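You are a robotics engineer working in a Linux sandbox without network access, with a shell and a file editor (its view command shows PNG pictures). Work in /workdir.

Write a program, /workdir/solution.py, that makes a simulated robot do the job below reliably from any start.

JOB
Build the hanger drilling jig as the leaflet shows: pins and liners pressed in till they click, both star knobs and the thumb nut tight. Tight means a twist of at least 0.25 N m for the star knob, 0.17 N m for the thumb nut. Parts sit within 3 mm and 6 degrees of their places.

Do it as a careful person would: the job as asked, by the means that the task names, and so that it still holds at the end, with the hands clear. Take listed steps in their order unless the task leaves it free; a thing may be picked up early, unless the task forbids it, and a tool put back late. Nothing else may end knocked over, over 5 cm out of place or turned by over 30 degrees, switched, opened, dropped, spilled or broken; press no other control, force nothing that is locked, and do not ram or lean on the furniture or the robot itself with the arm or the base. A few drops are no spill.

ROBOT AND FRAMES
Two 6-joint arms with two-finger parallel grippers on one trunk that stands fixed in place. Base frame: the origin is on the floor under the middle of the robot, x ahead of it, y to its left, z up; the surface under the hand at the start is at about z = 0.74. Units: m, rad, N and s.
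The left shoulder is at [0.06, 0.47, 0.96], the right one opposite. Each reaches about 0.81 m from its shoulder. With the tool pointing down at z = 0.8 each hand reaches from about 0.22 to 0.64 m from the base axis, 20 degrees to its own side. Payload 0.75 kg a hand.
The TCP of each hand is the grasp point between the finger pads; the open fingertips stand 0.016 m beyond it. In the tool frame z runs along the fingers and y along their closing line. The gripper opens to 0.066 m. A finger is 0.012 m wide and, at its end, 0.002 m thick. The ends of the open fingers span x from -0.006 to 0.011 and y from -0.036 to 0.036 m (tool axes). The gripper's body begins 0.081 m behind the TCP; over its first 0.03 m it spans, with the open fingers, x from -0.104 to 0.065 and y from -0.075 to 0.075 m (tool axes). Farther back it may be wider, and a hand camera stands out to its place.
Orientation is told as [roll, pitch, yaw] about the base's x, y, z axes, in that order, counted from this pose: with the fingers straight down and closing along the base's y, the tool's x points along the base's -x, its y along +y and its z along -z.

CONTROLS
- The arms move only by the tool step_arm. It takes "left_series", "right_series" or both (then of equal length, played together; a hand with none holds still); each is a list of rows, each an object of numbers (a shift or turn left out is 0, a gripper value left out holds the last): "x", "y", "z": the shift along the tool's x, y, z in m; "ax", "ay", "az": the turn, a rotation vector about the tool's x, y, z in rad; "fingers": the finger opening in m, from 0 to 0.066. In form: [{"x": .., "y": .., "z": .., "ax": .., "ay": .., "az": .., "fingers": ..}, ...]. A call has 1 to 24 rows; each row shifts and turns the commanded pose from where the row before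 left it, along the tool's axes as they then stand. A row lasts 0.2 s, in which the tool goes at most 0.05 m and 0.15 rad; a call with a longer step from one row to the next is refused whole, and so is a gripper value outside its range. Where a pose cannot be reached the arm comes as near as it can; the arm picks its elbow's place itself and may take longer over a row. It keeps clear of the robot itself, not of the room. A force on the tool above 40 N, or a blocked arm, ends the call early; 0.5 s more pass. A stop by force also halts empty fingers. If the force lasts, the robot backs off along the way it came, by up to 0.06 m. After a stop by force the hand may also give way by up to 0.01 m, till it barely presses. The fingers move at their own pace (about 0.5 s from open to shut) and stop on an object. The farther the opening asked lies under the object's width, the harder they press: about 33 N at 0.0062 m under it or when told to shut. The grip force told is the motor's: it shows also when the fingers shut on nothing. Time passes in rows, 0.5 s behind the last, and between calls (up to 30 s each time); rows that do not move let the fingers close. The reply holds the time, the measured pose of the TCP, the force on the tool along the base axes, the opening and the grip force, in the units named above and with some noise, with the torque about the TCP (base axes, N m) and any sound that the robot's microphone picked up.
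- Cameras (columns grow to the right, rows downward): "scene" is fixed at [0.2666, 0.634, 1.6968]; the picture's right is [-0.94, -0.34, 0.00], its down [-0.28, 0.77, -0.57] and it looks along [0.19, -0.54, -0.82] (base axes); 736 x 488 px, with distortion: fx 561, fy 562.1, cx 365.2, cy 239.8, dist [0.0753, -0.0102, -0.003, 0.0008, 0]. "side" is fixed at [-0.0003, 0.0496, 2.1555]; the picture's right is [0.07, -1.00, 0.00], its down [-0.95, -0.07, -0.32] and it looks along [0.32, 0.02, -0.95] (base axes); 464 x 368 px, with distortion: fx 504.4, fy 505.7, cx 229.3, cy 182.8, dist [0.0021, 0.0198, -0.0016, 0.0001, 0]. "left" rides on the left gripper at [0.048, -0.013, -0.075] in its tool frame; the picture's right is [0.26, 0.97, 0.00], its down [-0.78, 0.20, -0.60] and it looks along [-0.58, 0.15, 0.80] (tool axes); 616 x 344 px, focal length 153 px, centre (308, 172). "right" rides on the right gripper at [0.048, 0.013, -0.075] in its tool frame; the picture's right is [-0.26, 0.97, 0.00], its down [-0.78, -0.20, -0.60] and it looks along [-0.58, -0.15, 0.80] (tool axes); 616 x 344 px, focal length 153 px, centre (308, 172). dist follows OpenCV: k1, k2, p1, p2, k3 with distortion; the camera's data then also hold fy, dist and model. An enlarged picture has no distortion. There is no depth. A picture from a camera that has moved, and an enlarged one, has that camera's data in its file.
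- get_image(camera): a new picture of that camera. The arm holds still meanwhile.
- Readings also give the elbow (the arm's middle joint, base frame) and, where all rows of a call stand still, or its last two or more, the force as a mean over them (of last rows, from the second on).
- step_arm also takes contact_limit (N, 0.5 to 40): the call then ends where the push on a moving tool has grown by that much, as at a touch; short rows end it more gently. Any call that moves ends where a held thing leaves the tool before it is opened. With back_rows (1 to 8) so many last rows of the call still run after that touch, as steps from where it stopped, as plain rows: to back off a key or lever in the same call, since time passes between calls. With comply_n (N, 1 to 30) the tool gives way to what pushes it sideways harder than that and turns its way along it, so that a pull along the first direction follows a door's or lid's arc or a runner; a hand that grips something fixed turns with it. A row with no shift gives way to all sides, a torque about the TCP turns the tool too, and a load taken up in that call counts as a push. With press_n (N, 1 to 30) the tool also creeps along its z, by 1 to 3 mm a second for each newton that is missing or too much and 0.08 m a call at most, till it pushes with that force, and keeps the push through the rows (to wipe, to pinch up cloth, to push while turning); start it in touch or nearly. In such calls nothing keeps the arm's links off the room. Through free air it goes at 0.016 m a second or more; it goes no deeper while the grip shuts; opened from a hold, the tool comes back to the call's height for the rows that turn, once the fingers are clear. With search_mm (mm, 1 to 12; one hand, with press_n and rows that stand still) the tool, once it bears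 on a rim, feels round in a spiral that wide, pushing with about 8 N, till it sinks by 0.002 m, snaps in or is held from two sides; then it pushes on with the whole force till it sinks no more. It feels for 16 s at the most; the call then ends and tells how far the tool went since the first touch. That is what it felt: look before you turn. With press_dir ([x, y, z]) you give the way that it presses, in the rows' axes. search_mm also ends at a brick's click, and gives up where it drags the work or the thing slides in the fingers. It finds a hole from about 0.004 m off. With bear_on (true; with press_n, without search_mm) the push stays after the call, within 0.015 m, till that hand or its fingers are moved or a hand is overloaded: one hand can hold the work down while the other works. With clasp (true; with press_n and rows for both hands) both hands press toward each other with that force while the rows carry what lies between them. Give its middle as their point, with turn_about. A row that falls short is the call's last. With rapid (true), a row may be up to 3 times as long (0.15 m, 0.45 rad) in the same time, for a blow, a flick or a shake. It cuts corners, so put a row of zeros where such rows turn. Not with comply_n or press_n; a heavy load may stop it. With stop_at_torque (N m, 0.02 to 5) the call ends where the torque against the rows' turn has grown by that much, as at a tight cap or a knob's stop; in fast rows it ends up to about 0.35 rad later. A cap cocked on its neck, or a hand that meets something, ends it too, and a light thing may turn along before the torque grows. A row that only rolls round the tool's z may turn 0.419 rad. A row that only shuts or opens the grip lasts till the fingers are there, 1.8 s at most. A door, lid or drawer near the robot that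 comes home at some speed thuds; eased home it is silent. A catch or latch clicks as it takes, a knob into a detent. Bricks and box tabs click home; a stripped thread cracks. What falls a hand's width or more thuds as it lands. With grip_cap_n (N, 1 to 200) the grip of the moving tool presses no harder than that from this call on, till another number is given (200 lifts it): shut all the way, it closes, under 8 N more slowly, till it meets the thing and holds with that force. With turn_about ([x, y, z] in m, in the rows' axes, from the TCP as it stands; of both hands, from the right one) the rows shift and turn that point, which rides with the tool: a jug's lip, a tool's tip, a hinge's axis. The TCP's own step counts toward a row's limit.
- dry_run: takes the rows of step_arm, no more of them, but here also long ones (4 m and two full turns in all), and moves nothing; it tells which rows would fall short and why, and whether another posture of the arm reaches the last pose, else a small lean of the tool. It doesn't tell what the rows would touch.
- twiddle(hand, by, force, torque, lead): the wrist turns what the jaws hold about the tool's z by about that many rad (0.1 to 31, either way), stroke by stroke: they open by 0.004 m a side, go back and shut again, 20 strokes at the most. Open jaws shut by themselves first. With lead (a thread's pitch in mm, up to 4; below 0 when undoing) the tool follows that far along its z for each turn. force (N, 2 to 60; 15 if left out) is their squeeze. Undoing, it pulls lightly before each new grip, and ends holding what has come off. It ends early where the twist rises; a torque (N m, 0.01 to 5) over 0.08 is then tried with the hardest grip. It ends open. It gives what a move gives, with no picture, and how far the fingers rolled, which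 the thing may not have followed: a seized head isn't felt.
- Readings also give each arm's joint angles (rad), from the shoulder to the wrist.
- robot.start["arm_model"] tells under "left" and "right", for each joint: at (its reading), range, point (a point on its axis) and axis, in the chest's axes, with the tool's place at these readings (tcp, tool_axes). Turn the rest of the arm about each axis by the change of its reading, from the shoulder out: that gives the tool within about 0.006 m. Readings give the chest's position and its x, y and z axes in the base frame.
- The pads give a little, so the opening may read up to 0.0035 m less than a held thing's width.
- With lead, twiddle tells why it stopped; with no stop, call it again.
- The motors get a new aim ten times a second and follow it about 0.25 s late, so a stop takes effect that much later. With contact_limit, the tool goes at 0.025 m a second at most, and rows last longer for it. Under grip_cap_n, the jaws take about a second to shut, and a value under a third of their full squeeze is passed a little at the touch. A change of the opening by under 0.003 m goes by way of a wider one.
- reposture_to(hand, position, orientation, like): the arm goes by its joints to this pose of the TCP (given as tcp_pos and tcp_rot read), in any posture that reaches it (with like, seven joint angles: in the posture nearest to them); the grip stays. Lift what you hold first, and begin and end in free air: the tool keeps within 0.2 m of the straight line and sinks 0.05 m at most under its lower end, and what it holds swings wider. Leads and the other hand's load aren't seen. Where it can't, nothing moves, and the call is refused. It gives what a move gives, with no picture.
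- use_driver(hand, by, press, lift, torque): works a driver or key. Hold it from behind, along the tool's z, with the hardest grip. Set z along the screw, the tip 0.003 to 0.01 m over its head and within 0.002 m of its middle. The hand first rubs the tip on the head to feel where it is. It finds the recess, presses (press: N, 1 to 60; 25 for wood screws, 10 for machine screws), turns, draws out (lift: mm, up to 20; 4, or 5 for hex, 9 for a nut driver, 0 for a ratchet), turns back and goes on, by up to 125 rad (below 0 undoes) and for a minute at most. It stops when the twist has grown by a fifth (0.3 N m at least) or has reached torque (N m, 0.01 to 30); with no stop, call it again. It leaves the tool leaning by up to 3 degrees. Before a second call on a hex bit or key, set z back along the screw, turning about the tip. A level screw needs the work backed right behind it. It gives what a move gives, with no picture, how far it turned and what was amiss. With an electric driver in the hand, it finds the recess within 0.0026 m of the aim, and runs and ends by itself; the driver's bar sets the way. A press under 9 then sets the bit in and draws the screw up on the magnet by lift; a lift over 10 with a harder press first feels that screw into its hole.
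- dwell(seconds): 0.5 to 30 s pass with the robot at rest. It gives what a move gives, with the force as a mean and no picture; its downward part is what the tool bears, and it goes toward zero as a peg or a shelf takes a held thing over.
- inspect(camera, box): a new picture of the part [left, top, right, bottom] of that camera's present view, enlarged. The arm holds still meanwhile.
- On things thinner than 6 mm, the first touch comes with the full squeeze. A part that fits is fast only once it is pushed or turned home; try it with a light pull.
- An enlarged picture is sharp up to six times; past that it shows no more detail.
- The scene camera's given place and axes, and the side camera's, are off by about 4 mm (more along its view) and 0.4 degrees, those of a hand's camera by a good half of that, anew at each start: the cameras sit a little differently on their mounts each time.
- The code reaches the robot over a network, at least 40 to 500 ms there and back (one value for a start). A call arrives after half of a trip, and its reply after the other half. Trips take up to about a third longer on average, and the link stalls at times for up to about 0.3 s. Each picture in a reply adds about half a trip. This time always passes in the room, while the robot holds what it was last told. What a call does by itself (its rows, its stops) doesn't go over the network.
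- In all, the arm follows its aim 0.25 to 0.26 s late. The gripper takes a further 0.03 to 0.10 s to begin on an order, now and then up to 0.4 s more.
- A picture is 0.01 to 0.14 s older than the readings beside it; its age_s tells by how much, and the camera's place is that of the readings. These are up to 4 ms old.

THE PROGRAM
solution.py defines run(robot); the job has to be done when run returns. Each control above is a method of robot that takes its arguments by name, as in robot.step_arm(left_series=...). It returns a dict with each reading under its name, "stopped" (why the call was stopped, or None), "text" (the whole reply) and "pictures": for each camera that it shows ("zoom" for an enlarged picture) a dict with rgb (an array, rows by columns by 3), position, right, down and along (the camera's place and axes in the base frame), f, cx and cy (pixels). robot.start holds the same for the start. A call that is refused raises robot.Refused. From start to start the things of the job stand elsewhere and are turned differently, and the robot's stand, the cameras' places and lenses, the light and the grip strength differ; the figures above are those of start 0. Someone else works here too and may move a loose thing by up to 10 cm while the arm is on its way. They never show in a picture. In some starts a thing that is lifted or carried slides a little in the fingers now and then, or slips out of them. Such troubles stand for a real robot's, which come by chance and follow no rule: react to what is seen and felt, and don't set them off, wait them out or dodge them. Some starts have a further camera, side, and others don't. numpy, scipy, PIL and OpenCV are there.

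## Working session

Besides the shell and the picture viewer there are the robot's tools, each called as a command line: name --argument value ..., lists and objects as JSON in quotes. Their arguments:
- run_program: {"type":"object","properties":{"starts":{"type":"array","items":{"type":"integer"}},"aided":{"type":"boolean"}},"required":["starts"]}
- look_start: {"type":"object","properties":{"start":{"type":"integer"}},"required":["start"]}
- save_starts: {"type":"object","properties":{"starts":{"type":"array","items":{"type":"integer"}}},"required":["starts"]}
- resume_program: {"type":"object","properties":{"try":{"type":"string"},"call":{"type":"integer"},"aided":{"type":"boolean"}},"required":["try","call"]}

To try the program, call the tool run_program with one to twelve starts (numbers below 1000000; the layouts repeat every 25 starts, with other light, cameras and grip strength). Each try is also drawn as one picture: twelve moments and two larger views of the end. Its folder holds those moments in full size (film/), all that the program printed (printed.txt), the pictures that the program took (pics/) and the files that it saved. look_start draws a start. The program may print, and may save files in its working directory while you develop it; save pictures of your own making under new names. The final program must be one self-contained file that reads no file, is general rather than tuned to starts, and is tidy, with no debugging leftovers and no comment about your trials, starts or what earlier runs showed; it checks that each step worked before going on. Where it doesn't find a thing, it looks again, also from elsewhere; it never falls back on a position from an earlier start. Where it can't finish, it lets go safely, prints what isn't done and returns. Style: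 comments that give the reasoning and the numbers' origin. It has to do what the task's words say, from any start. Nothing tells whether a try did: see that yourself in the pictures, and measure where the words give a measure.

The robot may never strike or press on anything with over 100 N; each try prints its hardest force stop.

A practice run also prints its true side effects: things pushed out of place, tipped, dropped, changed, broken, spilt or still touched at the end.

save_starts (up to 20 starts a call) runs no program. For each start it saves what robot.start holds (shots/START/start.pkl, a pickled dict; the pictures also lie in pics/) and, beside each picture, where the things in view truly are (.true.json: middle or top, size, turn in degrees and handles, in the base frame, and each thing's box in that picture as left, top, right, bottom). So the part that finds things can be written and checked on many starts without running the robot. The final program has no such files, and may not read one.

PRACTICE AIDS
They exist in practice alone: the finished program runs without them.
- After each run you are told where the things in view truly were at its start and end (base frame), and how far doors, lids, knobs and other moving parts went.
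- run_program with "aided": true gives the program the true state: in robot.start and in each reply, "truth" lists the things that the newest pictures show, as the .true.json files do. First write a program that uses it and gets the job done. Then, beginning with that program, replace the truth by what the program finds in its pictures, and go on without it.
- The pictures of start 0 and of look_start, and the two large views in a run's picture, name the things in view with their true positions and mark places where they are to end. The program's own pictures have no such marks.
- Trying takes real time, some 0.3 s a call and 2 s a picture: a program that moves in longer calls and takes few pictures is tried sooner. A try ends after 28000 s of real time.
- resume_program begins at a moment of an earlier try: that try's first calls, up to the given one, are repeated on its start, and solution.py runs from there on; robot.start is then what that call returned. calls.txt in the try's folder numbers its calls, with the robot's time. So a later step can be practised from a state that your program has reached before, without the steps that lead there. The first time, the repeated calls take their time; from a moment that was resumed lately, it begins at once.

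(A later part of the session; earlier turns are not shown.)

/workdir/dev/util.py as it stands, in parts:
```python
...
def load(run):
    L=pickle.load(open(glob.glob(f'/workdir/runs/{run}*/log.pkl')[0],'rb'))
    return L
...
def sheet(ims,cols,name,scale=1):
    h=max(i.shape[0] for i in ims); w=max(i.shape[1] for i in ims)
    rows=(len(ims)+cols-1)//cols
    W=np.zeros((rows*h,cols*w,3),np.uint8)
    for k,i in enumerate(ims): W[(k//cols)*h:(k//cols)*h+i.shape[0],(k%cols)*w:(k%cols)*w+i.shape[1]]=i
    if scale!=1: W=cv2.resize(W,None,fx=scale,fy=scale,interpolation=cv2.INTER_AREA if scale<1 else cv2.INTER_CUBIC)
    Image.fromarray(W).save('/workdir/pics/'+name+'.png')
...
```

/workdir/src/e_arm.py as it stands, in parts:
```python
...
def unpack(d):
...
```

```bash
cd /workdir; cat src/i_fit.py
```

```text
# ---------------------------------------------------------------- putting the held part in

def next_guess(misses):
    """Where a hole most likely is, given the offsets at which the part has stood on its rim.

    It is mostly within 1 mm of where it is thought to be, and takes the part from about 1.2 mm off.
    """
    steps = np.arange(-4, 4.1, 0.25) * MM
    offsets = grid(steps, steps)
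    belief = sum(share * np.exp(-(offsets ** 2).sum(-1) / (2 * sigma ** 2)) / sigma ** 2
                 for share, sigma in ((0.7, 0.9 * MM), (0.3, 2 * MM)))
    for miss in misses:
        belief *= 1 - 0.7 * np.exp(-(norm(offsets - miss, axis=-1) / (1.3 * MM)) ** 4)
    return offsets.reshape(-1, 2)[gaussian_filter(belief, 3).argmax()]


def enter(arm, goal, depth, misses):
    """Pecks at the hole or the stud till the part goes on; tells whether it did.

    The arm is too soft to slide a part along a rim, so it lifts between tries.
    """
    for _ in range(4):
        guess = shift(*next_guess(misses)) @ goal
        arm.glide(arm.tool(guess, depth + 3 * MM), 6 * MM)
        arm.settle(arm.tool(guess, depth + 3 * MM), MM, 3)
        above = arm.off(goal)
        arm.glide(arm.tool(guess, depth - 8 * MM), 2.4 * MM)
        show(arm, goal, 'peck %s from %s' % (next_guess(misses) / MM, above[:3] / MM))  #DBG
        if arm.off(goal)[2] < depth - 4 * MM:
            return True
        if len(misses) < 6: truly(arm, arm.part.kind, goal, 1)  #DBG
        misses += [above[:2], (above + arm.off(goal))[:2] / 2]
    return False


def jiggle(arm, goal, strength):
    """Bears down lightly while pushing and twisting the part to and fro: once in its pocket, it stays."""
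    aims = []
    for a in np.linspace(0, 2 * np.pi, 17)[1:]:
        q = arm.joints(arm.tool(nudge(goal, spread(0, 0, 0, 0, 0, 1.5 * strength * np.sin(3 * a)))), arm.q)
        aims.append(arm.aim(q, 0 * q, (3 * strength * np.sin(2 * a), 1.5 * strength * np.sin(a), -4)))
    arm.play(arm.rows(aims))
    show(arm, goal, 'jiggled')  #DBG


def press(arm, tool, forces):
    """Pushes down towards the tool's pose with each force (N) in turn, till the part clicks."""
    q = arm.joints(tool, arm.q)
    heading = q - arm.joints(shift(z=10 * MM) @ tool, q)
    for force in forces:
        if not arm.clicked:
            arm.play(arm.rows([arm.aim(q, heading, (0, 0, -force))] * 2))
            say('    F%d' % force, mmdeg(gap(arm.hand, tool)), 'F', arm.force, 'M', arm.torque * 10)  #DBG


def drive_home(arm, goal, strength):
    """Brings a part that has entered down to its seat; tells whether it may be let go."""
    kind = arm.part.kind
    arm.lower(arm.tool(goal, -1.5 * MM))
    show(arm, goal, 'down')  #DBG
    if kind in PRESSED:
        if SKIP_PRESS(kind, goal): return True  #DBG
        # The catch gives at 12 to 15 N; at about 18 N the part would slide in the pads.
        if arm.off(goal)[2] < 7 * MM:
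            press(arm, arm.tool(goal), (9, 13, 16))
        return arm.off(goal)[2] < 7 * MM
    # The pockets of the risers and the keeper are 2.6 mm deep: too little to tell by the readings.
    if kind in (RISER, KEEPER) and arm.off(goal)[2] < 6 * MM or kind is STRIP and arm.off(goal)[2] > MM:
        jiggle(arm, goal, strength)
    if arm.off(goal)[2] > 2 * MM:
        jiggle(arm, goal, 1.4 * strength)
    return arm.off(goal)[2] < 3.5 * MM


TAMPING = {PIN: 3 * MM, LINER: 18 * MM}  # the fingertips stand on a pin's middle, and on both sides of a liner's bore


def tamping(arm, part, relief):
    """The least cost of standing the fingertips on a pin or a liner, and the tool's pose for it."""
    top = apply(part.T, 2 * part.kind.middle)
    tools = np.array([pose(top) @ leaning(yaw * DEG, lean * DEG) @ shift(-10.5 * MM * (lean > 0), 0, -16 * MM)
                      for yaw in range(0, 360, 15) for lean in range(-40, 50, 5)])
    cost = hand_cost(arm, shift(z=-4 * MM) @ tools, np.full(len(tools), TAMPING[part.kind] - SLACK), relief, 30 * MM)
    return cost.min(), tools[cost.argmin()]


def tamp(arm, kind, tool):
    """Pushes a pin or a liner that stands in its hole home with the fingertips."""
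    arm.play([{'fingers': TAMPING[kind]}] + arm.rows(arm.line(shift(z=3 * MM) @ tool, 8 * MM)))
    arm.settle(shift(z=3 * MM) @ tool)
    arm.glide(shift(z=-2 * MM) @ tool, 2 * MM)
    press(arm, shift(z=-4 * MM) @ tool, (9, 14, 19, 24))
    arm.play(arm.rows([arm.aim(arm.q, 0 * arm.q)] * 2 + arm.line(shift(z=40 * MM) @ tool, 12 * MM)))


WRIST_FRICTION = 0.16  # N m; turning a free part reads 0.08 to 0.2


def about(T, point, angle):
    """T turned about the upright through the point; an array of angles gives an array of poses."""
    return pose(point) @ turn(Z, angle) @ pose(-point) @ T


def turning_room(arm, kind, tool, point, relief):
    """The least and the greatest angle by which the open hand can turn about the upright through the point."""
    angles = np.arange(-8, 9) * STROKE / 4
    fine = hand_cost(arm, about(tool, point, angles), np.full(17, kind.grips[0][1] * MM + 3 * MM), relief, 0) < 14
    return [sign * STROKE / 4 * np.argmin(np.r_[side, False]) for sign, side in ((-1, fine[7::-1]), (1, fine[9:]))]


def arc(arm, tool, point, angle, step, push=(0, 0, 0)):
    """Rows that swing the hand round the upright through the point, to that angle from the tool's pose."""
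    now = gap(arm.hand, tool)[5]
    # The last rows are shorter, or the arm would overshoot upwards by a centimetre.
    shares = np.cumsum([1] * int(abs(angle - now) / step) + [0.65, 0.35])
    angles = now + (angle - now) * shares / shares[-1]
    return arm.rows(arm.aims(about(tool, point, angles), arm.q, push), rapid=step > 0.15)


def start_thread(arm, goal, depth, room):
    """Sets the part on its stud and turns it; a light pull tells whether the thread has taken it."""
    arm.glide(arm.tool(goal, depth + 3 * MM), 6 * MM)
    arm.settle(arm.tool(goal, depth + 3 * MM), 0.8 * MM, 4)
    arm.glide(arm.tool(goal, depth - 2 * MM), 2 * MM)
    show(arm, goal, 'set')  #DBG
    arm.play(arc(arm, arm.tool(goal, depth), goal[:3, 3], room[0], 0.13, (0, 0, -2)))
    show(arm, goal, 'turned')  #DBG
    low = arm.hand
    arm.glide(shift(z=5 * MM) @ low, 2 * MM)
    show(arm, goal, 'pulled')  #DBG
    return arm.hand[2, 3] - low[2, 3] < 2 * MM


def twist(arm, tool, point, end, wanted):
    """Turns on by 4 degrees at a time and reads the twist at rest; gives the most that was read."""
    most = 0
    for angle in np.arange(gap(arm.hand, tool)[5], end - 10 * DEG, -4 * DEG)[1:9]:
        arm.play(arm.rows(arm.aims(about(tool, point, np.array([angle + 2 * DEG, angle])), arm.q)))
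        most = max(most, arm.torque[2] - WRIST_FRICTION)
        say('    twist', mmdeg(gap(arm.hand, about(tool, point, angle))), 'M', arm.torque * 10, 'w %.1f' % (arm.opening / MM))  #DBG
        if most > wanted:
            break
    return most


def run_down(arm, kind, tool, point, rise, room):
    """Screws down a part that is still rise over its seat; tells whether it ended tight.

    tool is the grip on the seated part. The base is too far off for the fingers to stand upright
    over the studs, so instead of twiddling, the whole hand swings round the stud, leaning.
    """
    pitch, tight, squeeze = SCREWED[kind]
    width, (end, start) = kind.grips[0][1] * MM, room
    tool = shift(*(point - apply(tool, PAD))[:2]) @ tool
    trim, angle = 0, gap(arm.hand, tool)[5]
    while rise > -3 * pitch:
        grip = shift(z=max(rise, 0) + trim) @ tool
        # Fast strokes would stop late, so they end well before the seat and grip lightly.
        fast = rise > pitch * (1 + min(start - end, 3 * STROKE) / (2 * np.pi))
        # Going back by whole tenths of a turn, the pads meet a lobe and a hollow of the star knob
        # again. Anywhere else their squeeze alone would twist it by up to 0.6 N m.
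        begin = angle + min(start - angle + 5 * DEG, (3 if fast else 2) * STROKE + DEG) // (STROKE / 2) * STROKE / 2
        arm.play([{'fingers': width + 13 * MM}] + arc(arm, grip, point, begin, 0.4)
                 + [{'fingers': width - squeeze if fast else 0.0}], rapid=True)
        say('    back', mmdeg(gap(arm.hand, about(grip, point, begin))), 'F', arm.force, 'M', arm.torque * 10, 'w %.1f' % (arm.opening / MM), 'trim %.1f' % (trim / MM))  #DBG
        if abs(arm.opening - width) > 4 * MM:
            return False
        sunk = grip[2, 3] - arm.hand[2, 3]
        arm.play(arc(arm, grip, point, end, 0.4 if fast else 0.12), rapid=bool(fast), stop_at_torque=tight)
        say('    fore', mmdeg(gap(arm.hand, about(grip, point, gap(arm.hand, tool)[5]))), 'F', arm.force, 'M', arm.torque * 10, 'w %.1f' % (arm.opening / MM), 'turned %d rise %.1f' % ((begin - gap(arm.hand, tool)[5]) / DEG, rise / MM))  #DBG
        trim = np.clip((trim + sunk) / 2, -4 * MM, 6 * MM)
        if arm.stopped and fast and kind is KNOB:
            return False
        # A stop also comes of a push from the side, and the hand falls back after it: the twist has to be measured.
        if arm.stopped or not fast and arm.torque[2] > WRIST_FRICTION + tight / 2:
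            if fast:
                arm.grip(0)
            most = twist(arm, grip, point, end, 1.6 * tight)
            truly(arm, kind, tool, 1)  #DBG
            if most > 1.2 * tight:
                return True
        angle = gap(arm.hand, tool)[5]
        rise -= pitch * max(begin - angle, STROKE / 4) / (2 * np.pi)
    return False
```

```bash
cd /workdir; cat src/k_job.py
```

```text
# ---------------------------------------------------------------- the job

MOST_TRIES = 10


class Job:
    def __init__(self, robot):
        self.robot = robot
        self.arms = [Arm(robot, name) for name in ('left', 'right')]
        self.parts, self.fixed, self.out = [], Relief(), None
        self.dice = np.random.default_rng(0)

    def set_up(self):
        for arm in self.arms:
            arm.swing(parked(arm))
        self.base = Part(BASE, find_base(self.robot))
        self.fixed.add(self.base.skin)
        for arm in self.arms:
            self.use(arm)
            calibrate(arm, self.base.T, self.fixed)

    # -- what stands where

    def relief(self, *but):
        relief = Relief(self.fixed.heights)
        for part in self.parts:
            if part not in but and not part.lost and all(arm.part is not part for arm in self.arms):
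                relief.add(part.skin)
        return relief

    def around(self, point, *but):
        """The shapes that may block the sight of something at the point."""
        return [(p.kind.shape, p.T) for p in [self.base, *self.parts]
                if p not in but and not p.lost and norm(p.middle - point) < p.kind.radius + 0.12]

    def loose(self, kind=None):
        return [p for p in self.parts if not p.place and not p.lost and kind in (None, p.kind)]

    def holder(self, place):
        return next(p for p in [self.base, *self.parts] if p.kind is place.holder)

    def goal(self, place):
        return self.holder(place).T @ place.T

    def sight_goal(self, view, place, part, T):
        """Where the place is by this picture, which shows the part at T."""
        holder = self.holder(place)
        others = self.around(T[:3, 3], holder, part) + [(part.kind.shape, T)]
        fit = Fit([view], holder.kind.shape, holder.T, spread(0.7, 0.7, 0.7, 0.15, 0.15, 0.25), others, (8, 4))
        say('  holder', mmdeg(gap(fit.T @ place.T, holder.T @ place.T)), '%.2f' % fit.score, fit.count)  #DBG
        return (fit.T if fit.score > 0.5 else holder.T) @ place.T

    # -- carrying

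    def use(self, arm):
        """Only one arm is over the table at a time."""
        if self.out not in (None, arm):
            travel(self.out, parked(self.out), self.relief())
        self.out = arm

    def close_in(self, arm, tool, opening):
        """Lines the open fingers up just over the part, and lowers them round it."""
        above = clear_over(tool, bulk(arm, opening), self.relief(), 10 * MM)
        arm.play([{'fingers': opening}] + arm.rows(arm.line(above, 12 * MM)))
        arm.settle(above, 2 * MM)
        if not arm.lower(shift(z=MM) @ tool):
            raise Mishap('the fingers came down on something')
        arm.settle(tool, 1.5 * MM)

    def pick(self, part, move):
        """Takes the part, unless a close look shows it too far from where the move was planned for."""
        arm, kind = move.arm, part.kind
        self.use(arm)
        opening = min(move.width + SLACK, FULL_OPENING)
        travel(arm, arm.joints(clear_over(move.tool, bulk(arm, opening), self.relief(), 35 * MM)), self.relief())
        view = arm.look(part.middle, kind.radius + 15 * MM)
        fit = locate([view], kind.shape, [part.T], spread(5, 5, 0.4, 0.15, 0.15, 5), 12 * MM, 2 * MM, self.around(part.middle, part))
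        say('pick', kind.name, arm.name, 'lean', round(np.arcsin(-move.tool[2, 0]) / DEG), 'q', arm.q, 'seen', mmdeg(gap(fit.T, part.T)), '%.2f' % fit.score)  #DBG
        note('pick', kind=kind.name, view=pack(view), T=fit.T, was=part.T)  #DBG
        if fit.score < 0.4:
            part.lost = True
            raise Mishap(f'the {kind.name} is not where it was')
        tool, part.T = fit.T @ inv(part.T) @ move.tool, fit.T
        if not np.isfinite(hand_cost(arm, (shift(z=MM) @ tool)[None], np.array([move.width - 2 * MM]), self.relief(part), HOVER)[0]):
            return False
        self.close_in(arm, tool, opening)
        arm.grip(0)
        say('  gripped', round(arm.opening / MM, 1), arm.reply[arm.name + '_grip_force'], 'off', mmdeg(gap(arm.hand, tool)))  #DBG
        # The pads give up to 3.5 mm.
        if not -4.5 * MM < arm.opening - move.width < 3 * MM:
            part.lost = True
            arm.grip(opening)
            raise Mishap(f'the fingers missed the {kind.name}')
        # The fingers centre the part between them; along them it stays where it was.
        x, _, z = (inv(arm.hand) @ tool)[:3, 3]
        arm.part, arm.held = part, shift(x, 0, z) @ inv(tool) @ part.T
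        arm.glide(clear_over(arm.hand, bulk(arm), self.relief(), 30 * MM), 15 * MM)
        return True

    def look_at_held(self, arm):
        """Finds out how the part sits in the fingers by now.

        One picture tells little about distance, so a slide is believed only if it fits clearly better.
        """
        kind = arm.part.kind
        view = arm.look(apply(arm.hand @ arm.held, kind.middle), max(kind.radius, 40 * MM))
        hand = arm.hand_at(view.q)
        was, axes = hand @ arm.held, hand[:3, [0, 2, 1]]
        fit = Fit([view], kind.shape, was, spread(0.8, 0.7, 0.5, 0.7, 1, 1.2), axes=axes)
        swivels = [hand @ pose(PAD) @ turn(Y, a * DEG) @ pose(-PAD) @ arm.held for a in range(-24, 25, 6)]
        slid = locate([view], kind.shape, swivels, spread(3, 3, 0.7, 1.5, 2, 5), 10 * MM, 1.25 * MM, most=4, axes=axes)
        say('  held', mmdeg(gap(inv(hand) @ fit.T, arm.held)), '%.2f' % fit.score, fit.count, 'or', mmdeg(gap(inv(hand) @ slid.T, arm.held)), '%.2f' % slid.score, 'opening', round(arm.opening / MM, 1))  #DBG
        note('held', kind=kind.name, view=pack(view), T=fit.T, slid=slid.T, was=was)  #DBG
        arm.held = inv(hand) @ (slid if slid.score > max(fit.score + 0.06, 0.45) else fit).T
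        return view

    def bring(self, arm, target, height, turning=0):
        """Carries the part over the target, turned the way that suits the arm best, and looks at it there."""
        kind, relief = arm.part.kind, self.relief()
        twins = kind.twins if kind.ways else np.vstack([turn(Z, a * DEG) @ kind.twins for a in (0, 5, 10)])
        # It does no harm if the fingertips land a little before the part does.
        costs = lambda twins: hand_cost(arm, shift(z=3 * MM) @ target @ twins @ inv(arm.held), np.full(len(twins), arm.opening), relief, height, turning)
        cost = costs(twins)
        for _ in range(3):
            say('  place cost %.1f' % cost.min())  #DBG
            if not np.isfinite(cost.min()):
                break
            best = cost.argmin()
            travel(arm, arm.joints(arm.tool(target @ twins[best], height)), relief)
            view = self.look_at_held(arm)
            cost = costs(twins)
            if cost[best] < cost.min() + 3:
                return twins[best], view
        raise Mishap(f'the {kind.name} sits badly in the fingers')

    def let_go(self, arm, width=0):
        """Takes the push off, opens the fingers and rises clear."""
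        opening = min(max(arm.opening, width) + 1.5 * MM + SLACK, FULL_OPENING)
        above = clear_over(arm.hand, bulk(arm, opening), self.relief(), 35 * MM)
        arm.play(arm.rows([arm.aim(arm.q, 0 * arm.q)] * 2) + [{'fingers': float(opening)}] + arm.rows(arm.line(above, 15 * MM)))

    def lay_down(self, arm, target):
        target = target @ self.bring(arm, target, 10 * MM)[0]
        arm.glide(arm.tool(target, -MM), 5 * MM)
        show(arm, target, 'laid')  #DBG
        arm.part.T, arm.part = shift(*arm.off(target)[:2]) @ target, None
        self.let_go(arm)

    def get_rid(self, arm):
        """Lays the held part down wherever the hand can."""
        kind, relief = arm.part.kind, self.relief()
        stops = free_poses(kind, range(len(kind.rests)), relief, self.spots(kind))
        stops = (stops[:, None] @ kind.twins).reshape(-1, 4, 4)
        cost = hand_cost(arm, stops @ inv(arm.held), np.full(len(stops), arm.opening), relief, HOVER)
        self.lay_down(arm, stops[(cost + 4 * (np.abs(stops[:, 2, 2]) < 0.9) + 2 * self.dice.random(len(cost))).argmin()])

    # -- installing

    def install(self, arm, place):
        part, kind = arm.part, place.kind
        twin, view = self.bring(arm, self.goal(place), place.depth + 8 * MM, STROKE * (kind in SCREWED))
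        misses = []
        for each in self.arms:
            each.clicked = False
        for attempt in range(3):
            goal = self.sight_goal(view, place, part, arm.hand_at(view.q) @ arm.held) @ twin
            tool = arm.tool(goal)
            if kind in SCREWED:
                room = turning_room(arm, kind, tool, goal[:3, 3], self.relief())
                say('  room', np.array(room) / DEG)  #DBG
                if start_thread(arm, goal, place.depth, room):
                    break
            elif enter(arm, goal, place.depth, misses) and drive_home(arm, goal, 1 + attempt / 4):
                break
            arm.glide(shift(z=place.depth + 8 * MM - arm.off(goal)[2]) @ arm.hand, 8 * MM)
            view = self.look_at_held(arm)
        else:
            raise Mishap(f'the {kind.name} would not go in')
        part.T, part.place, arm.part = self.goal(place), place, None
        if kind in SCREWED:
            self.tighten(arm, part, tool, goal[:3, 3], place.depth, room)
        else:
            self.let_go(arm)
            self.check(arm, part, kind not in PRESSED or arm.clicked)

    def tighten(self, arm, part, tool, point, rise, room):
        try:
            tight = run_down(arm, part.kind, tool, point, rise, room)
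        finally:
            self.let_go(arm, part.kind.grips[0][1] * MM)
        self.check(arm, part, tight)

    def finish(self, part):
        """Presses or screws home a part that stands in its place."""
        kind, relief = part.kind, self.relief(part)
        if kind in PRESSED:
            cost, tool, arm = min(((*tamping(arm, part, relief), arm) for arm in self.arms), key=lambda t: t[0] + 2 * (t[2] is not self.out))
        else:
            costs, tools = grasp_costs(self.arms, kind, self.goal(part.place)[None], relief, HOVER, STROKE)
            best = np.unravel_index((costs + self.dice.random(costs.shape)).argmin(), costs.shape)
            cost, tool, arm = costs[best], tools[best], self.arms[best[1]]
        if not np.isfinite(cost):
            raise Stuck(f'no way was found to get at the {kind.name}')
        self.use(arm)
        travel(arm, arm.joints(shift(z=HOVER) @ tool), self.relief())
        off = self.look_at_placed(arm, part)
        tool, rise = shift(*off[:2]) @ tool, np.clip(off[2], 0, part.place.depth)
        if kind in PRESSED:
            tamp(arm, kind, tool)
            part.mishaps += 1
            # One that bears the whole push again and again without a click is home already, if it looks so.
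            self.check(arm, part, any(each.clicked for each in self.arms) or part.mishaps > 3)
        else:
            point = shift(*off[:2]) @ self.goal(part.place)
            tool = about(tool, point[:3, 3], wrap(off[5], STROKE / 2) * (kind is KNOB))
            self.close_in(arm, shift(z=rise) @ tool, kind.grips[0][1] * MM + 13 * MM)
            self.tighten(arm, part, tool, point[:3, 3], rise, turning_room(arm, kind, tool, point[:3, 3], relief))

    def look_at_placed(self, arm, part):
        """Looks where the part has come to rest; gives its offset from its place."""
        kind, place = part.kind, part.place
        view = arm.look(part.middle, max(kind.radius + 10 * MM, 50 * MM))
        T = self.sight_goal(view, place, part, part.T)
        starts = [shift(z=height * MM) @ T @ turn(Z, a * DEG) for height in (0, 2.6, 5.5, 9)
                  for a in (range(0, 72, 12) if kind is KNOB else [0])]
        fit = locate([view], kind.shape, starts, spread(0.5, 0.5, 2, 1, 1, 5 if kind is KNOB else 1), 0, MM,
                     self.around(part.middle, part), most=6)
        say('  CHECK', mmdeg(gap(fit.T, T)), '%.2f' % fit.score, fit.count)  #DBG
        note('check', kind=kind.name, view=pack(view), T=fit.T, was=T)  #DBG
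        truly(arm, kind, T)  #DBG
        if fit.score < 0.3:
            part.place, part.lost = None, True
            raise Mishap(f'the {kind.name} is not seen in its place')
        part.T = fit.T
        return gap(fit.T, T)

    def check(self, arm, part, fast):
        """The part is home if it is fast, as far as that was felt or heard, and is seen to be down."""
        kind, off = part.kind, self.look_at_placed(arm, part)
        part.home = fast and off[2] < (1.7 if kind in (RISER, KEEPER) else 3) * MM and norm(off[3:5]) < 4 * DEG
        if part.home:
            # The plate has some play on its studs, and the later parts go by the plate.
            part.T = nudge(self.goal(part.place), off * [1, 1, 0, 0, 0, 1] * (kind is PLATE))
        elif kind not in (*PRESSED, *SCREWED):
            part.place = None
            raise Mishap(f'the {kind.name} is not down in its place')

    # -- the order of work

    def plan(self, part, place=None):
        handicap = [2 * (arm is not self.out) for arm in self.arms]
        # After a mishap the costs are shaken, so that the same grasp is not tried again and again.
        handicap = np.array(handicap)[:, None] + 2 * part.mishaps * self.dice.random((2, len(grasps(part.kind)[0])))
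        return plan(self.arms, part, place and (self.goal(place), place.depth), self.relief(part), self.spots(part.kind), handicap)

    def in_the_way(self, part, place):
        """A loose part that lies on this part, or on the base once that is to be covered."""
        under = Relief()
        under.add(part.skin)
        if place and place.kind in (STRIP, RISER, PLATE):
            under.add(self.base.skin)
        for other in self.loose():
            if other is not part and under.heights[under.cells(other.middle)] > TABLE and other.middle[2] > part.middle[2] - 0.03:
                return other

    def next_move(self, places):
        """The part to move next, the move, and the place if that move brings it there."""
        parts = sorted(self.loose(places[0].kind), key=lambda p: p.middle[1])
        # Of two, the left one goes to the left place.
        pairs = [(parts[-1], places[-1]), (parts[0], places[0])]
        for part, place in pairs:
            if other := self.in_the_way(part, place):
                part, place = other, other.kind is part.kind and place or None
            if move := self.plan(part, place):
                return part, move, place if move.last else None
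        # Room is made by laying a neighbour aside.
        for other in sorted(self.loose(), key=lambda p: norm(p.middle - part.middle))[:4]:
            if other is not part and (move := self.plan(other)):
                return other, move, None
        raise Stuck(f'no way was found to grasp the {part.kind.name}')

    def work_on(self, places):
        for part in self.parts:
            if part.place and not part.home:
                return self.finish(part)
        part, move, place = self.next_move(places)
        say('move', part.kind.name, move.arm.name, 'cost %.1f' % move.cost, move.last, move.target[:3, 3] * 1e3)  #DBG
        try:
            if self.pick(part, move):
                self.install(move.arm, place) if place else self.lay_down(move.arm, move.target)
        except Mishap:
            part.mishaps += 1
            raise

    def recover(self):
        """Leaves the hand empty and clear of things, and finds what has gone astray."""
        arm = self.out
        arm.glide(clear_over(arm.hand, bulk(arm), self.relief(), 15 * MM))
        if arm.part:
            self.get_rid(arm)
        self.find()

    def build(self):
        troubled = False
        for step in STEPS:
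            for tries in itertools.count():
                places = [place for place in step if not any(p.place is place and p.home for p in self.parts)]
                if not places:
                    break
                if tries > MOST_TRIES:
                    raise Stuck(f'too many tries with the {step[0].kind.name}')
                try:
                    if troubled:
                        self.recover()
                    troubled = False
                    self.work_on(places)
                except Mishap as mishap:
                    print(f'Trying again: {mishap}.')
                    troubled = True
```

```bash
cd /workdir; for f in dev/build.py dev/h.py dev/util.py dev/common.py dev/fake.py dev/x10.py dev/x6.py dev/sub.py dev/t_washer.py; do echo "#### $f"; cat $f; done
```

```text
#### dev/build.py
import sys,glob,re
def text(extra=(),debug=True,upto='z'):
    s=''.join(open(f).read() for f in sorted(glob.glob('/workdir/src/[a-y]_*.py')) if f.split('/')[-1][0]<=upto)
    s+=''.join('\n'+open(f).read() for f in extra)
    if not debug:
        s=re.sub(r'(?ms)^[ ]*#DBG\{\n.*?^[ ]*#DBG\}\n','',s)
        s=''.join(l for l in s.splitlines(True) if '#DBG' not in l)
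    return s
if __name__=='__main__':
    a=sys.argv[1:]
    s=text([x for x in a if x!='final'],'final' not in a)
    compile(s,'solution.py','exec'); open('/workdir/solution.py','w').write(s); print(len(s.splitlines()),'lines')
#### dev/h.py
import sys; sys.path.insert(0,'/workdir/dev')
from util import truth,start,load,pic,sheet,ortho
import build,glob,os,json
exec(compile(build.text(),'SRC','exec'))
np.set_printoptions(precision=2,suppress=True,linewidth=200)
def draw(view,shape,T,others=(),img=None,col=(255,0,255),k=1):
    img=cv2.resize(view.rgb,None,fx=k,fy=k,interpolation=cv2.INTER_CUBIC) if img is None else img
    for u,v in (view.outline(shape,T,others)[1]+.5)*k-.5:
        img[int(round(v)),int(round(u))]=col
        if k>1: img[int(round(v))+1,int(round(u))]=col; img[int(round(v)),int(round(u))+1]=col
    return img
def mmdeg(g): return np.r_[g[:3]/MM,g[3:]/DEG]
#### dev/util.py
import json,glob,pickle,numpy as np,cv2
from PIL import Image
def truth(i):
    seen={}
    for f in glob.glob(f'/workdir/shots/{i}/pics/*.true.json'):
        for t in json.load(open(f))['things']:
            seen[(t['name'],tuple(t['centre']))]=t
    return list(seen.values())
def start(i): return pickle.load(open(f'/workdir/shots/{i}/start.pkl','rb'))
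def project(p,X):
    R=np.array([p['right'],p['down'],p['along']]); c=(np.asarray(X)-np.array(p['position']))@R.T
    x=c[...,0]/c[...,2]; y=c[...,1]/c[...,2]
    if 'dist' in p:
        k1,k2,p1,p2,k3=p['dist']; r2=x*x+y*y; g=1+k1*r2+k2*r2*r2+k3*r2**3
        x,y=x*g+2*p1*x*y+p2*(r2+2*x*x), y*g+p1*(r2+2*y*y)+2*p2*x*y
    return np.stack([p['f']*x+p['cx'],p.get('fy',p['f'])*y+p['cy']],-1)
def ortho(p,z=0.75,x0=0.15,x1=0.85,y0=-0.55,y1=0.55,res=0.002):
    xs=np.arange(x1,x0,-res); ys=np.arange(y1,y0,-res)
    X=np.stack(np.broadcast_arrays(xs[:,None],ys[None,:],z),-1)
    uv=project(p,X).astype(np.float32)
    return cv2.remap(p['rgb'],uv[...,0],uv[...,1],cv2.INTER_LINEAR)
def load(run):
    L=pickle.load(open(glob.glob(f'/workdir/runs/{run}*/log.pkl')[0],'rb'))
    return L
def pic(e): return list(e['pictures'].values())[0]
def sheet(ims,cols,name,scale=1):
    h=max(i.shape[0] for i in ims); w=max(i.shape[1] for i in ims)
    rows=(len(ims)+cols-1)//cols
    W=np.zeros((rows*h,cols*w,3),np.uint8)
    for k,i in enumerate(ims): W[(k//cols)*h:(k//cols)*h+i.shape[0],(k%cols)*w:(k%cols)*w+i.shape[1]]=i
    if scale!=1: W=cv2.resize(W,None,fx=scale,fy=scale,interpolation=cv2.INTER_AREA if scale<1 else cv2.INTER_CUBIC)
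    Image.fromarray(W).save('/workdir/pics/'+name+'.png')
def ray(p,uv):
    return np.array(p['along'])+np.array(p['right'])*(uv[0]-p['cx'])/p['f']+np.array(p['down'])*(uv[1]-p['cy'])/p['f']
def back(p,uv,z):
    d=ray(p,uv); o=np.array(p['position']); return o+d*(z-o[2])/d[2]
def tri(p1,u1,p2,u2):
    A=np.zeros((3,3)); b=np.zeros(3)
    for p,u in((p1,u1),(p2,u2)):
        d=ray(p,u); d/=np.linalg.norm(d); M=np.eye(3)-np.outer(d,d); A+=M; b+=M@np.array(p['position'])
    return np.linalg.solve(A,b)
#### dev/common.py
def aided_parts(job):
    things = {(t['name'], tuple(t['centre'])): t for t in job.robot.start['truth']}
    off = sum(a.errors[6:9] for a in job.arms) / 2 * [1, 1, 0]
    job.parts = [Part(NAMES[t['name']], shift(*off) @ true_pose(t)) for t in things.values() if t['name'] in NAMES]
    job.fixed.add(apply(shift(y=-.23) @ job.base.T, RACK.skin))
    job.fixed.heights[int((job.base.T[0, 3] + .2 - .1) / .002):] = 1.0
    job.spots = lambda kind: grid(np.arange(.31, .45, .045), np.arange(-.15, .16, .05), [TABLE]).reshape(-1, 3)
    def find():
        for p in job.parts:
            if p.lost:
                job.robot.get_image(camera='scene')
                c = [shift(*off) @ true_pose(t) for t in job.robot.last['truth'] if NAMES.get(t['name']) is p.kind]
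                p.T = max(c, key=lambda T: min([norm(T[:3, 3] - o.T[:3, 3]) for o in job.parts if o is not p and o.kind is p.kind] or [0])); p.lost = False
                say('refound', p.kind.name, p.T[:3, 3] * 1e3, p.T[2, 2])
    job.find = find
SKIP_PRESS = lambda kind, goal: False
def truly(arm, kind, goal, fresh=False):
    if fresh: arm.robot.get_image(camera=arm.name)
    th = [t for t in arm.robot.last.get('truth', []) if NAMES.get(t['name']) is kind]
    if th:
        t = min(th, key=lambda t: norm(np.array(t['centre']) - goal[:3, 3])); say('   truth', t['centre'], t['yaw'], t['tilt'])
class Spy:
    def __init__(self, robot): self.robot, self.start, self.Refused, self.last = robot, robot.start, robot.Refused, {}
    def __getattr__(self, name):
        def call(**kw):
            r = getattr(self.robot, name)(**kw)
            if r.get('truth'): self.last = r
            return r
        return call
CACHE = {2: ([526.7, 58.9, -0.1],
  [-6.8,-2.3,2.4,35.7,40.,50.5,15.6,-7.9,-1.,2.3,-1.,0.8,0.9,-0.7,-2.9,2.3,-2.9,-0.3,4.3,0.7,2.],
  [-22.7,0.,-4.9,71.3,-22.3,25.3,0.1,-13.2,0.3,0.8,1.5,-2.7,1.4,-0.6,0.9,2.3,0.,0.3,0.7,1.1,4.3])}
def fast_set_up(job, n):
    (x, y, yaw), *errors = CACHE[n]
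    job.base = Part(BASE, shift(x * MM, y * MM, TABLE) @ turn(Z, yaw * DEG))
    job.fixed.add(job.base.skin)
    for arm, e in zip(job.arms, errors):
        arm.errors = np.array(e) * 1e-3
        arm.swing(parked(arm))
def resumed(job, n):
    robot = job.robot
    for arm in job.arms: arm.errors = np.array(CACHE[n][1 + (arm.side < 0)]) * 1e-3
    x, y, yaw = CACHE[n][0]
    job.base = Part(BASE, shift(x * MM, y * MM, TABLE) @ turn(Z, yaw * DEG)); job.fixed.add(job.base.skin)
    for arm in job.arms:
        if arm.hand[2, 3] < 1.0:
            arm.glide(shift(z=.06) @ arm.hand)
        arm.swing(parked(arm))
    robot.start = dict(robot.start); robot.start['truth'] = robot.get_image(camera='scene')['truth']
    aided_parts(job)
    for place in sum(STEPS, []):
        if place.kind is PIN and len([p for p in job.parts if p.kind is PIN]) < 2 and all(norm(p.T[:3, 3] - job.goal(place)[:3, 3]) > .01 for p in job.parts): job.parts.append(Part(PIN, job.goal(place)))
        for p in job.loose(place.kind):
            if norm(p.T[:3, 3] - job.goal(place)[:3, 3]) < 7 * MM: p.T, p.place, p.home = job.goal(place), place, True; say('placed', p.kind.name)
#### dev/fake.py
NAMES = {'stop pin': PIN, 'thick washer': WASHER, 'brass liner': LINER, 'drill bushing': BUSHING, 'thumb nut': NUT,
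         'star knob': KNOB, 'keeper bar': KEEPER, 'riser block': RISER, 'backing strip': STRIP, 'guide plate': PLATE}
def true_pose(t, yaw=None):
    k = NAMES[t['name']]
    yaw = t['yaw'] + 90 * (k.ways == 2) - 90 * (k.ways == 5) if yaw is None else yaw
    return pose(t['centre']) @ turn(Z, yaw * DEG) @ turn(Y, t['tilt'] * DEG) @ shift(*-k.middle)
#### dev/x10.py
def run(robot):
    spy = Spy(robot); job = Job(spy); things = {}
    def keep():
        for t in spy.last.get('truth', []): things[(t['name'], tuple(t['centre']))] = t
    try:
        for arm in job.arms: arm.swing(parked(arm))
        job.base = Part(BASE, find_base(spy)); job.fixed.add(job.base.skin); keep()
        for arm in job.arms:
            job.use(arm)
            cal = calibrate(arm, job.base.T, job.fixed)
            views = survey(arm, job.fixed)
            note('survey', arm=arm.name, errors=arm.errors, base=job.base.T, views=[pack(v) for v in views], cal=[pack(v) for v in cal])
        note('truth', things=list(things.values()), start=robot.start['truth'])
    finally:
        dump()
#### dev/x6.py
SKIP_PRESS = lambda kind, goal: kind is LINER and goal[0, 3] < .52
MOST_TRIES = 4
def run(robot):
    spy = Spy(robot)
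    spy.start = dict(spy.start); spy.start['pictures'] = {n: robot.get_image(camera=n)['pictures'][n] for n in ('left', 'right')}
    job = Job(spy)
    try:
        resumed(job, 2); job.build()
    finally:
        dump()
#### dev/sub.py
def sub(f,a,b,n=1):
    f='/workdir/'+f; s=open(f).read(); assert s.count(a)>=1,(f,a); assert n!=1 or s.count(a)==1,('many',f,a); open(f,'w').write(s.replace(a,b))
#### dev/t_washer.py
from h import *
import time
exec(open('/workdir/dev/fake.py').read()); exec(open('/workdir/dev/common.py').read())
class R: pass
r=R(); r.start=start(2); r.start['truth']=truth(2); r.start.setdefault('stopped',None); r.start.setdefault('text','')
job=Job(r)
Arm.swing=lambda *a,**k:None
fast_set_up(job,2); aided_parts(job)
for step in STEPS:
    for place in step:
        part=sorted(job.loose(place.kind),key=lambda p:p.middle[1])[0]
        t=time.time(); m=job.plan(part,place)
        print(place.kind.name, m and (m.arm.name, round(m.cost,1), m.last, round(np.arcsin(-m.tool[2,0])/DEG)), round(time.time()-t,1))
        part.T,part.place=job.goal(place),place
        if part.kind is PLATE and len(sys.argv)>1: part.T=nudge(part.T,spread(.1,-.3,1.3,-.5,-.5,.1))
```

```bash
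cd /workdir; cat > dev/t_sv.py <<'E'
from h import *
run=sys.argv[1]
L=load(run)
for e in L:
    if e['tag']=='survey':
        vs=[unpack(d) for d in e['views']]
        print(e['arm'],[v.rgb.shape for v in vs][:1],[round(v.f) for v in vs])
        for v in vs[::2]: print(v.T[:3,3],v.T[:3,2])
        sheet([v.rgb for v in vs],2,'sv_'+e['arm'])
E
cd dev; python3 t_sv.py 032; ls ../pics | tail -3
```

```text
left [(344, 616, 3)] [364, 364, 364, 364, 364, 364, 364, 364, 364, 364]
[0.47 0.22 1.08] [ 0.88  0.   -0.47]
[0.42 0.2  1.09] [ 0.71 -0.01 -0.7 ]
[0.31 0.22 1.08] [ 0.6  0.  -0.8]
[0.24 0.42 1.05] [ 0.81 -0.33 -0.49]
[0.3  0.45 1.05] [ 0.94 -0.28 -0.18]
right [(344, 616, 3)] [364, 364, 364, 364, 364, 364, 364, 364, 364, 364]
[ 0.47 -0.22  1.08] [ 0.88  0.01 -0.47]
[ 0.42 -0.2   1.09] [ 0.71  0.01 -0.7 ]
[ 0.31 -0.22  1.08] [ 0.59 -0.   -0.81]
[ 0.24 -0.42  1.05] [ 0.81  0.33 -0.49]
[ 0.3  -0.45  1.05] [ 0.94  0.28 -0.18]
reach.png
sv_left.png
sv_right.png
```

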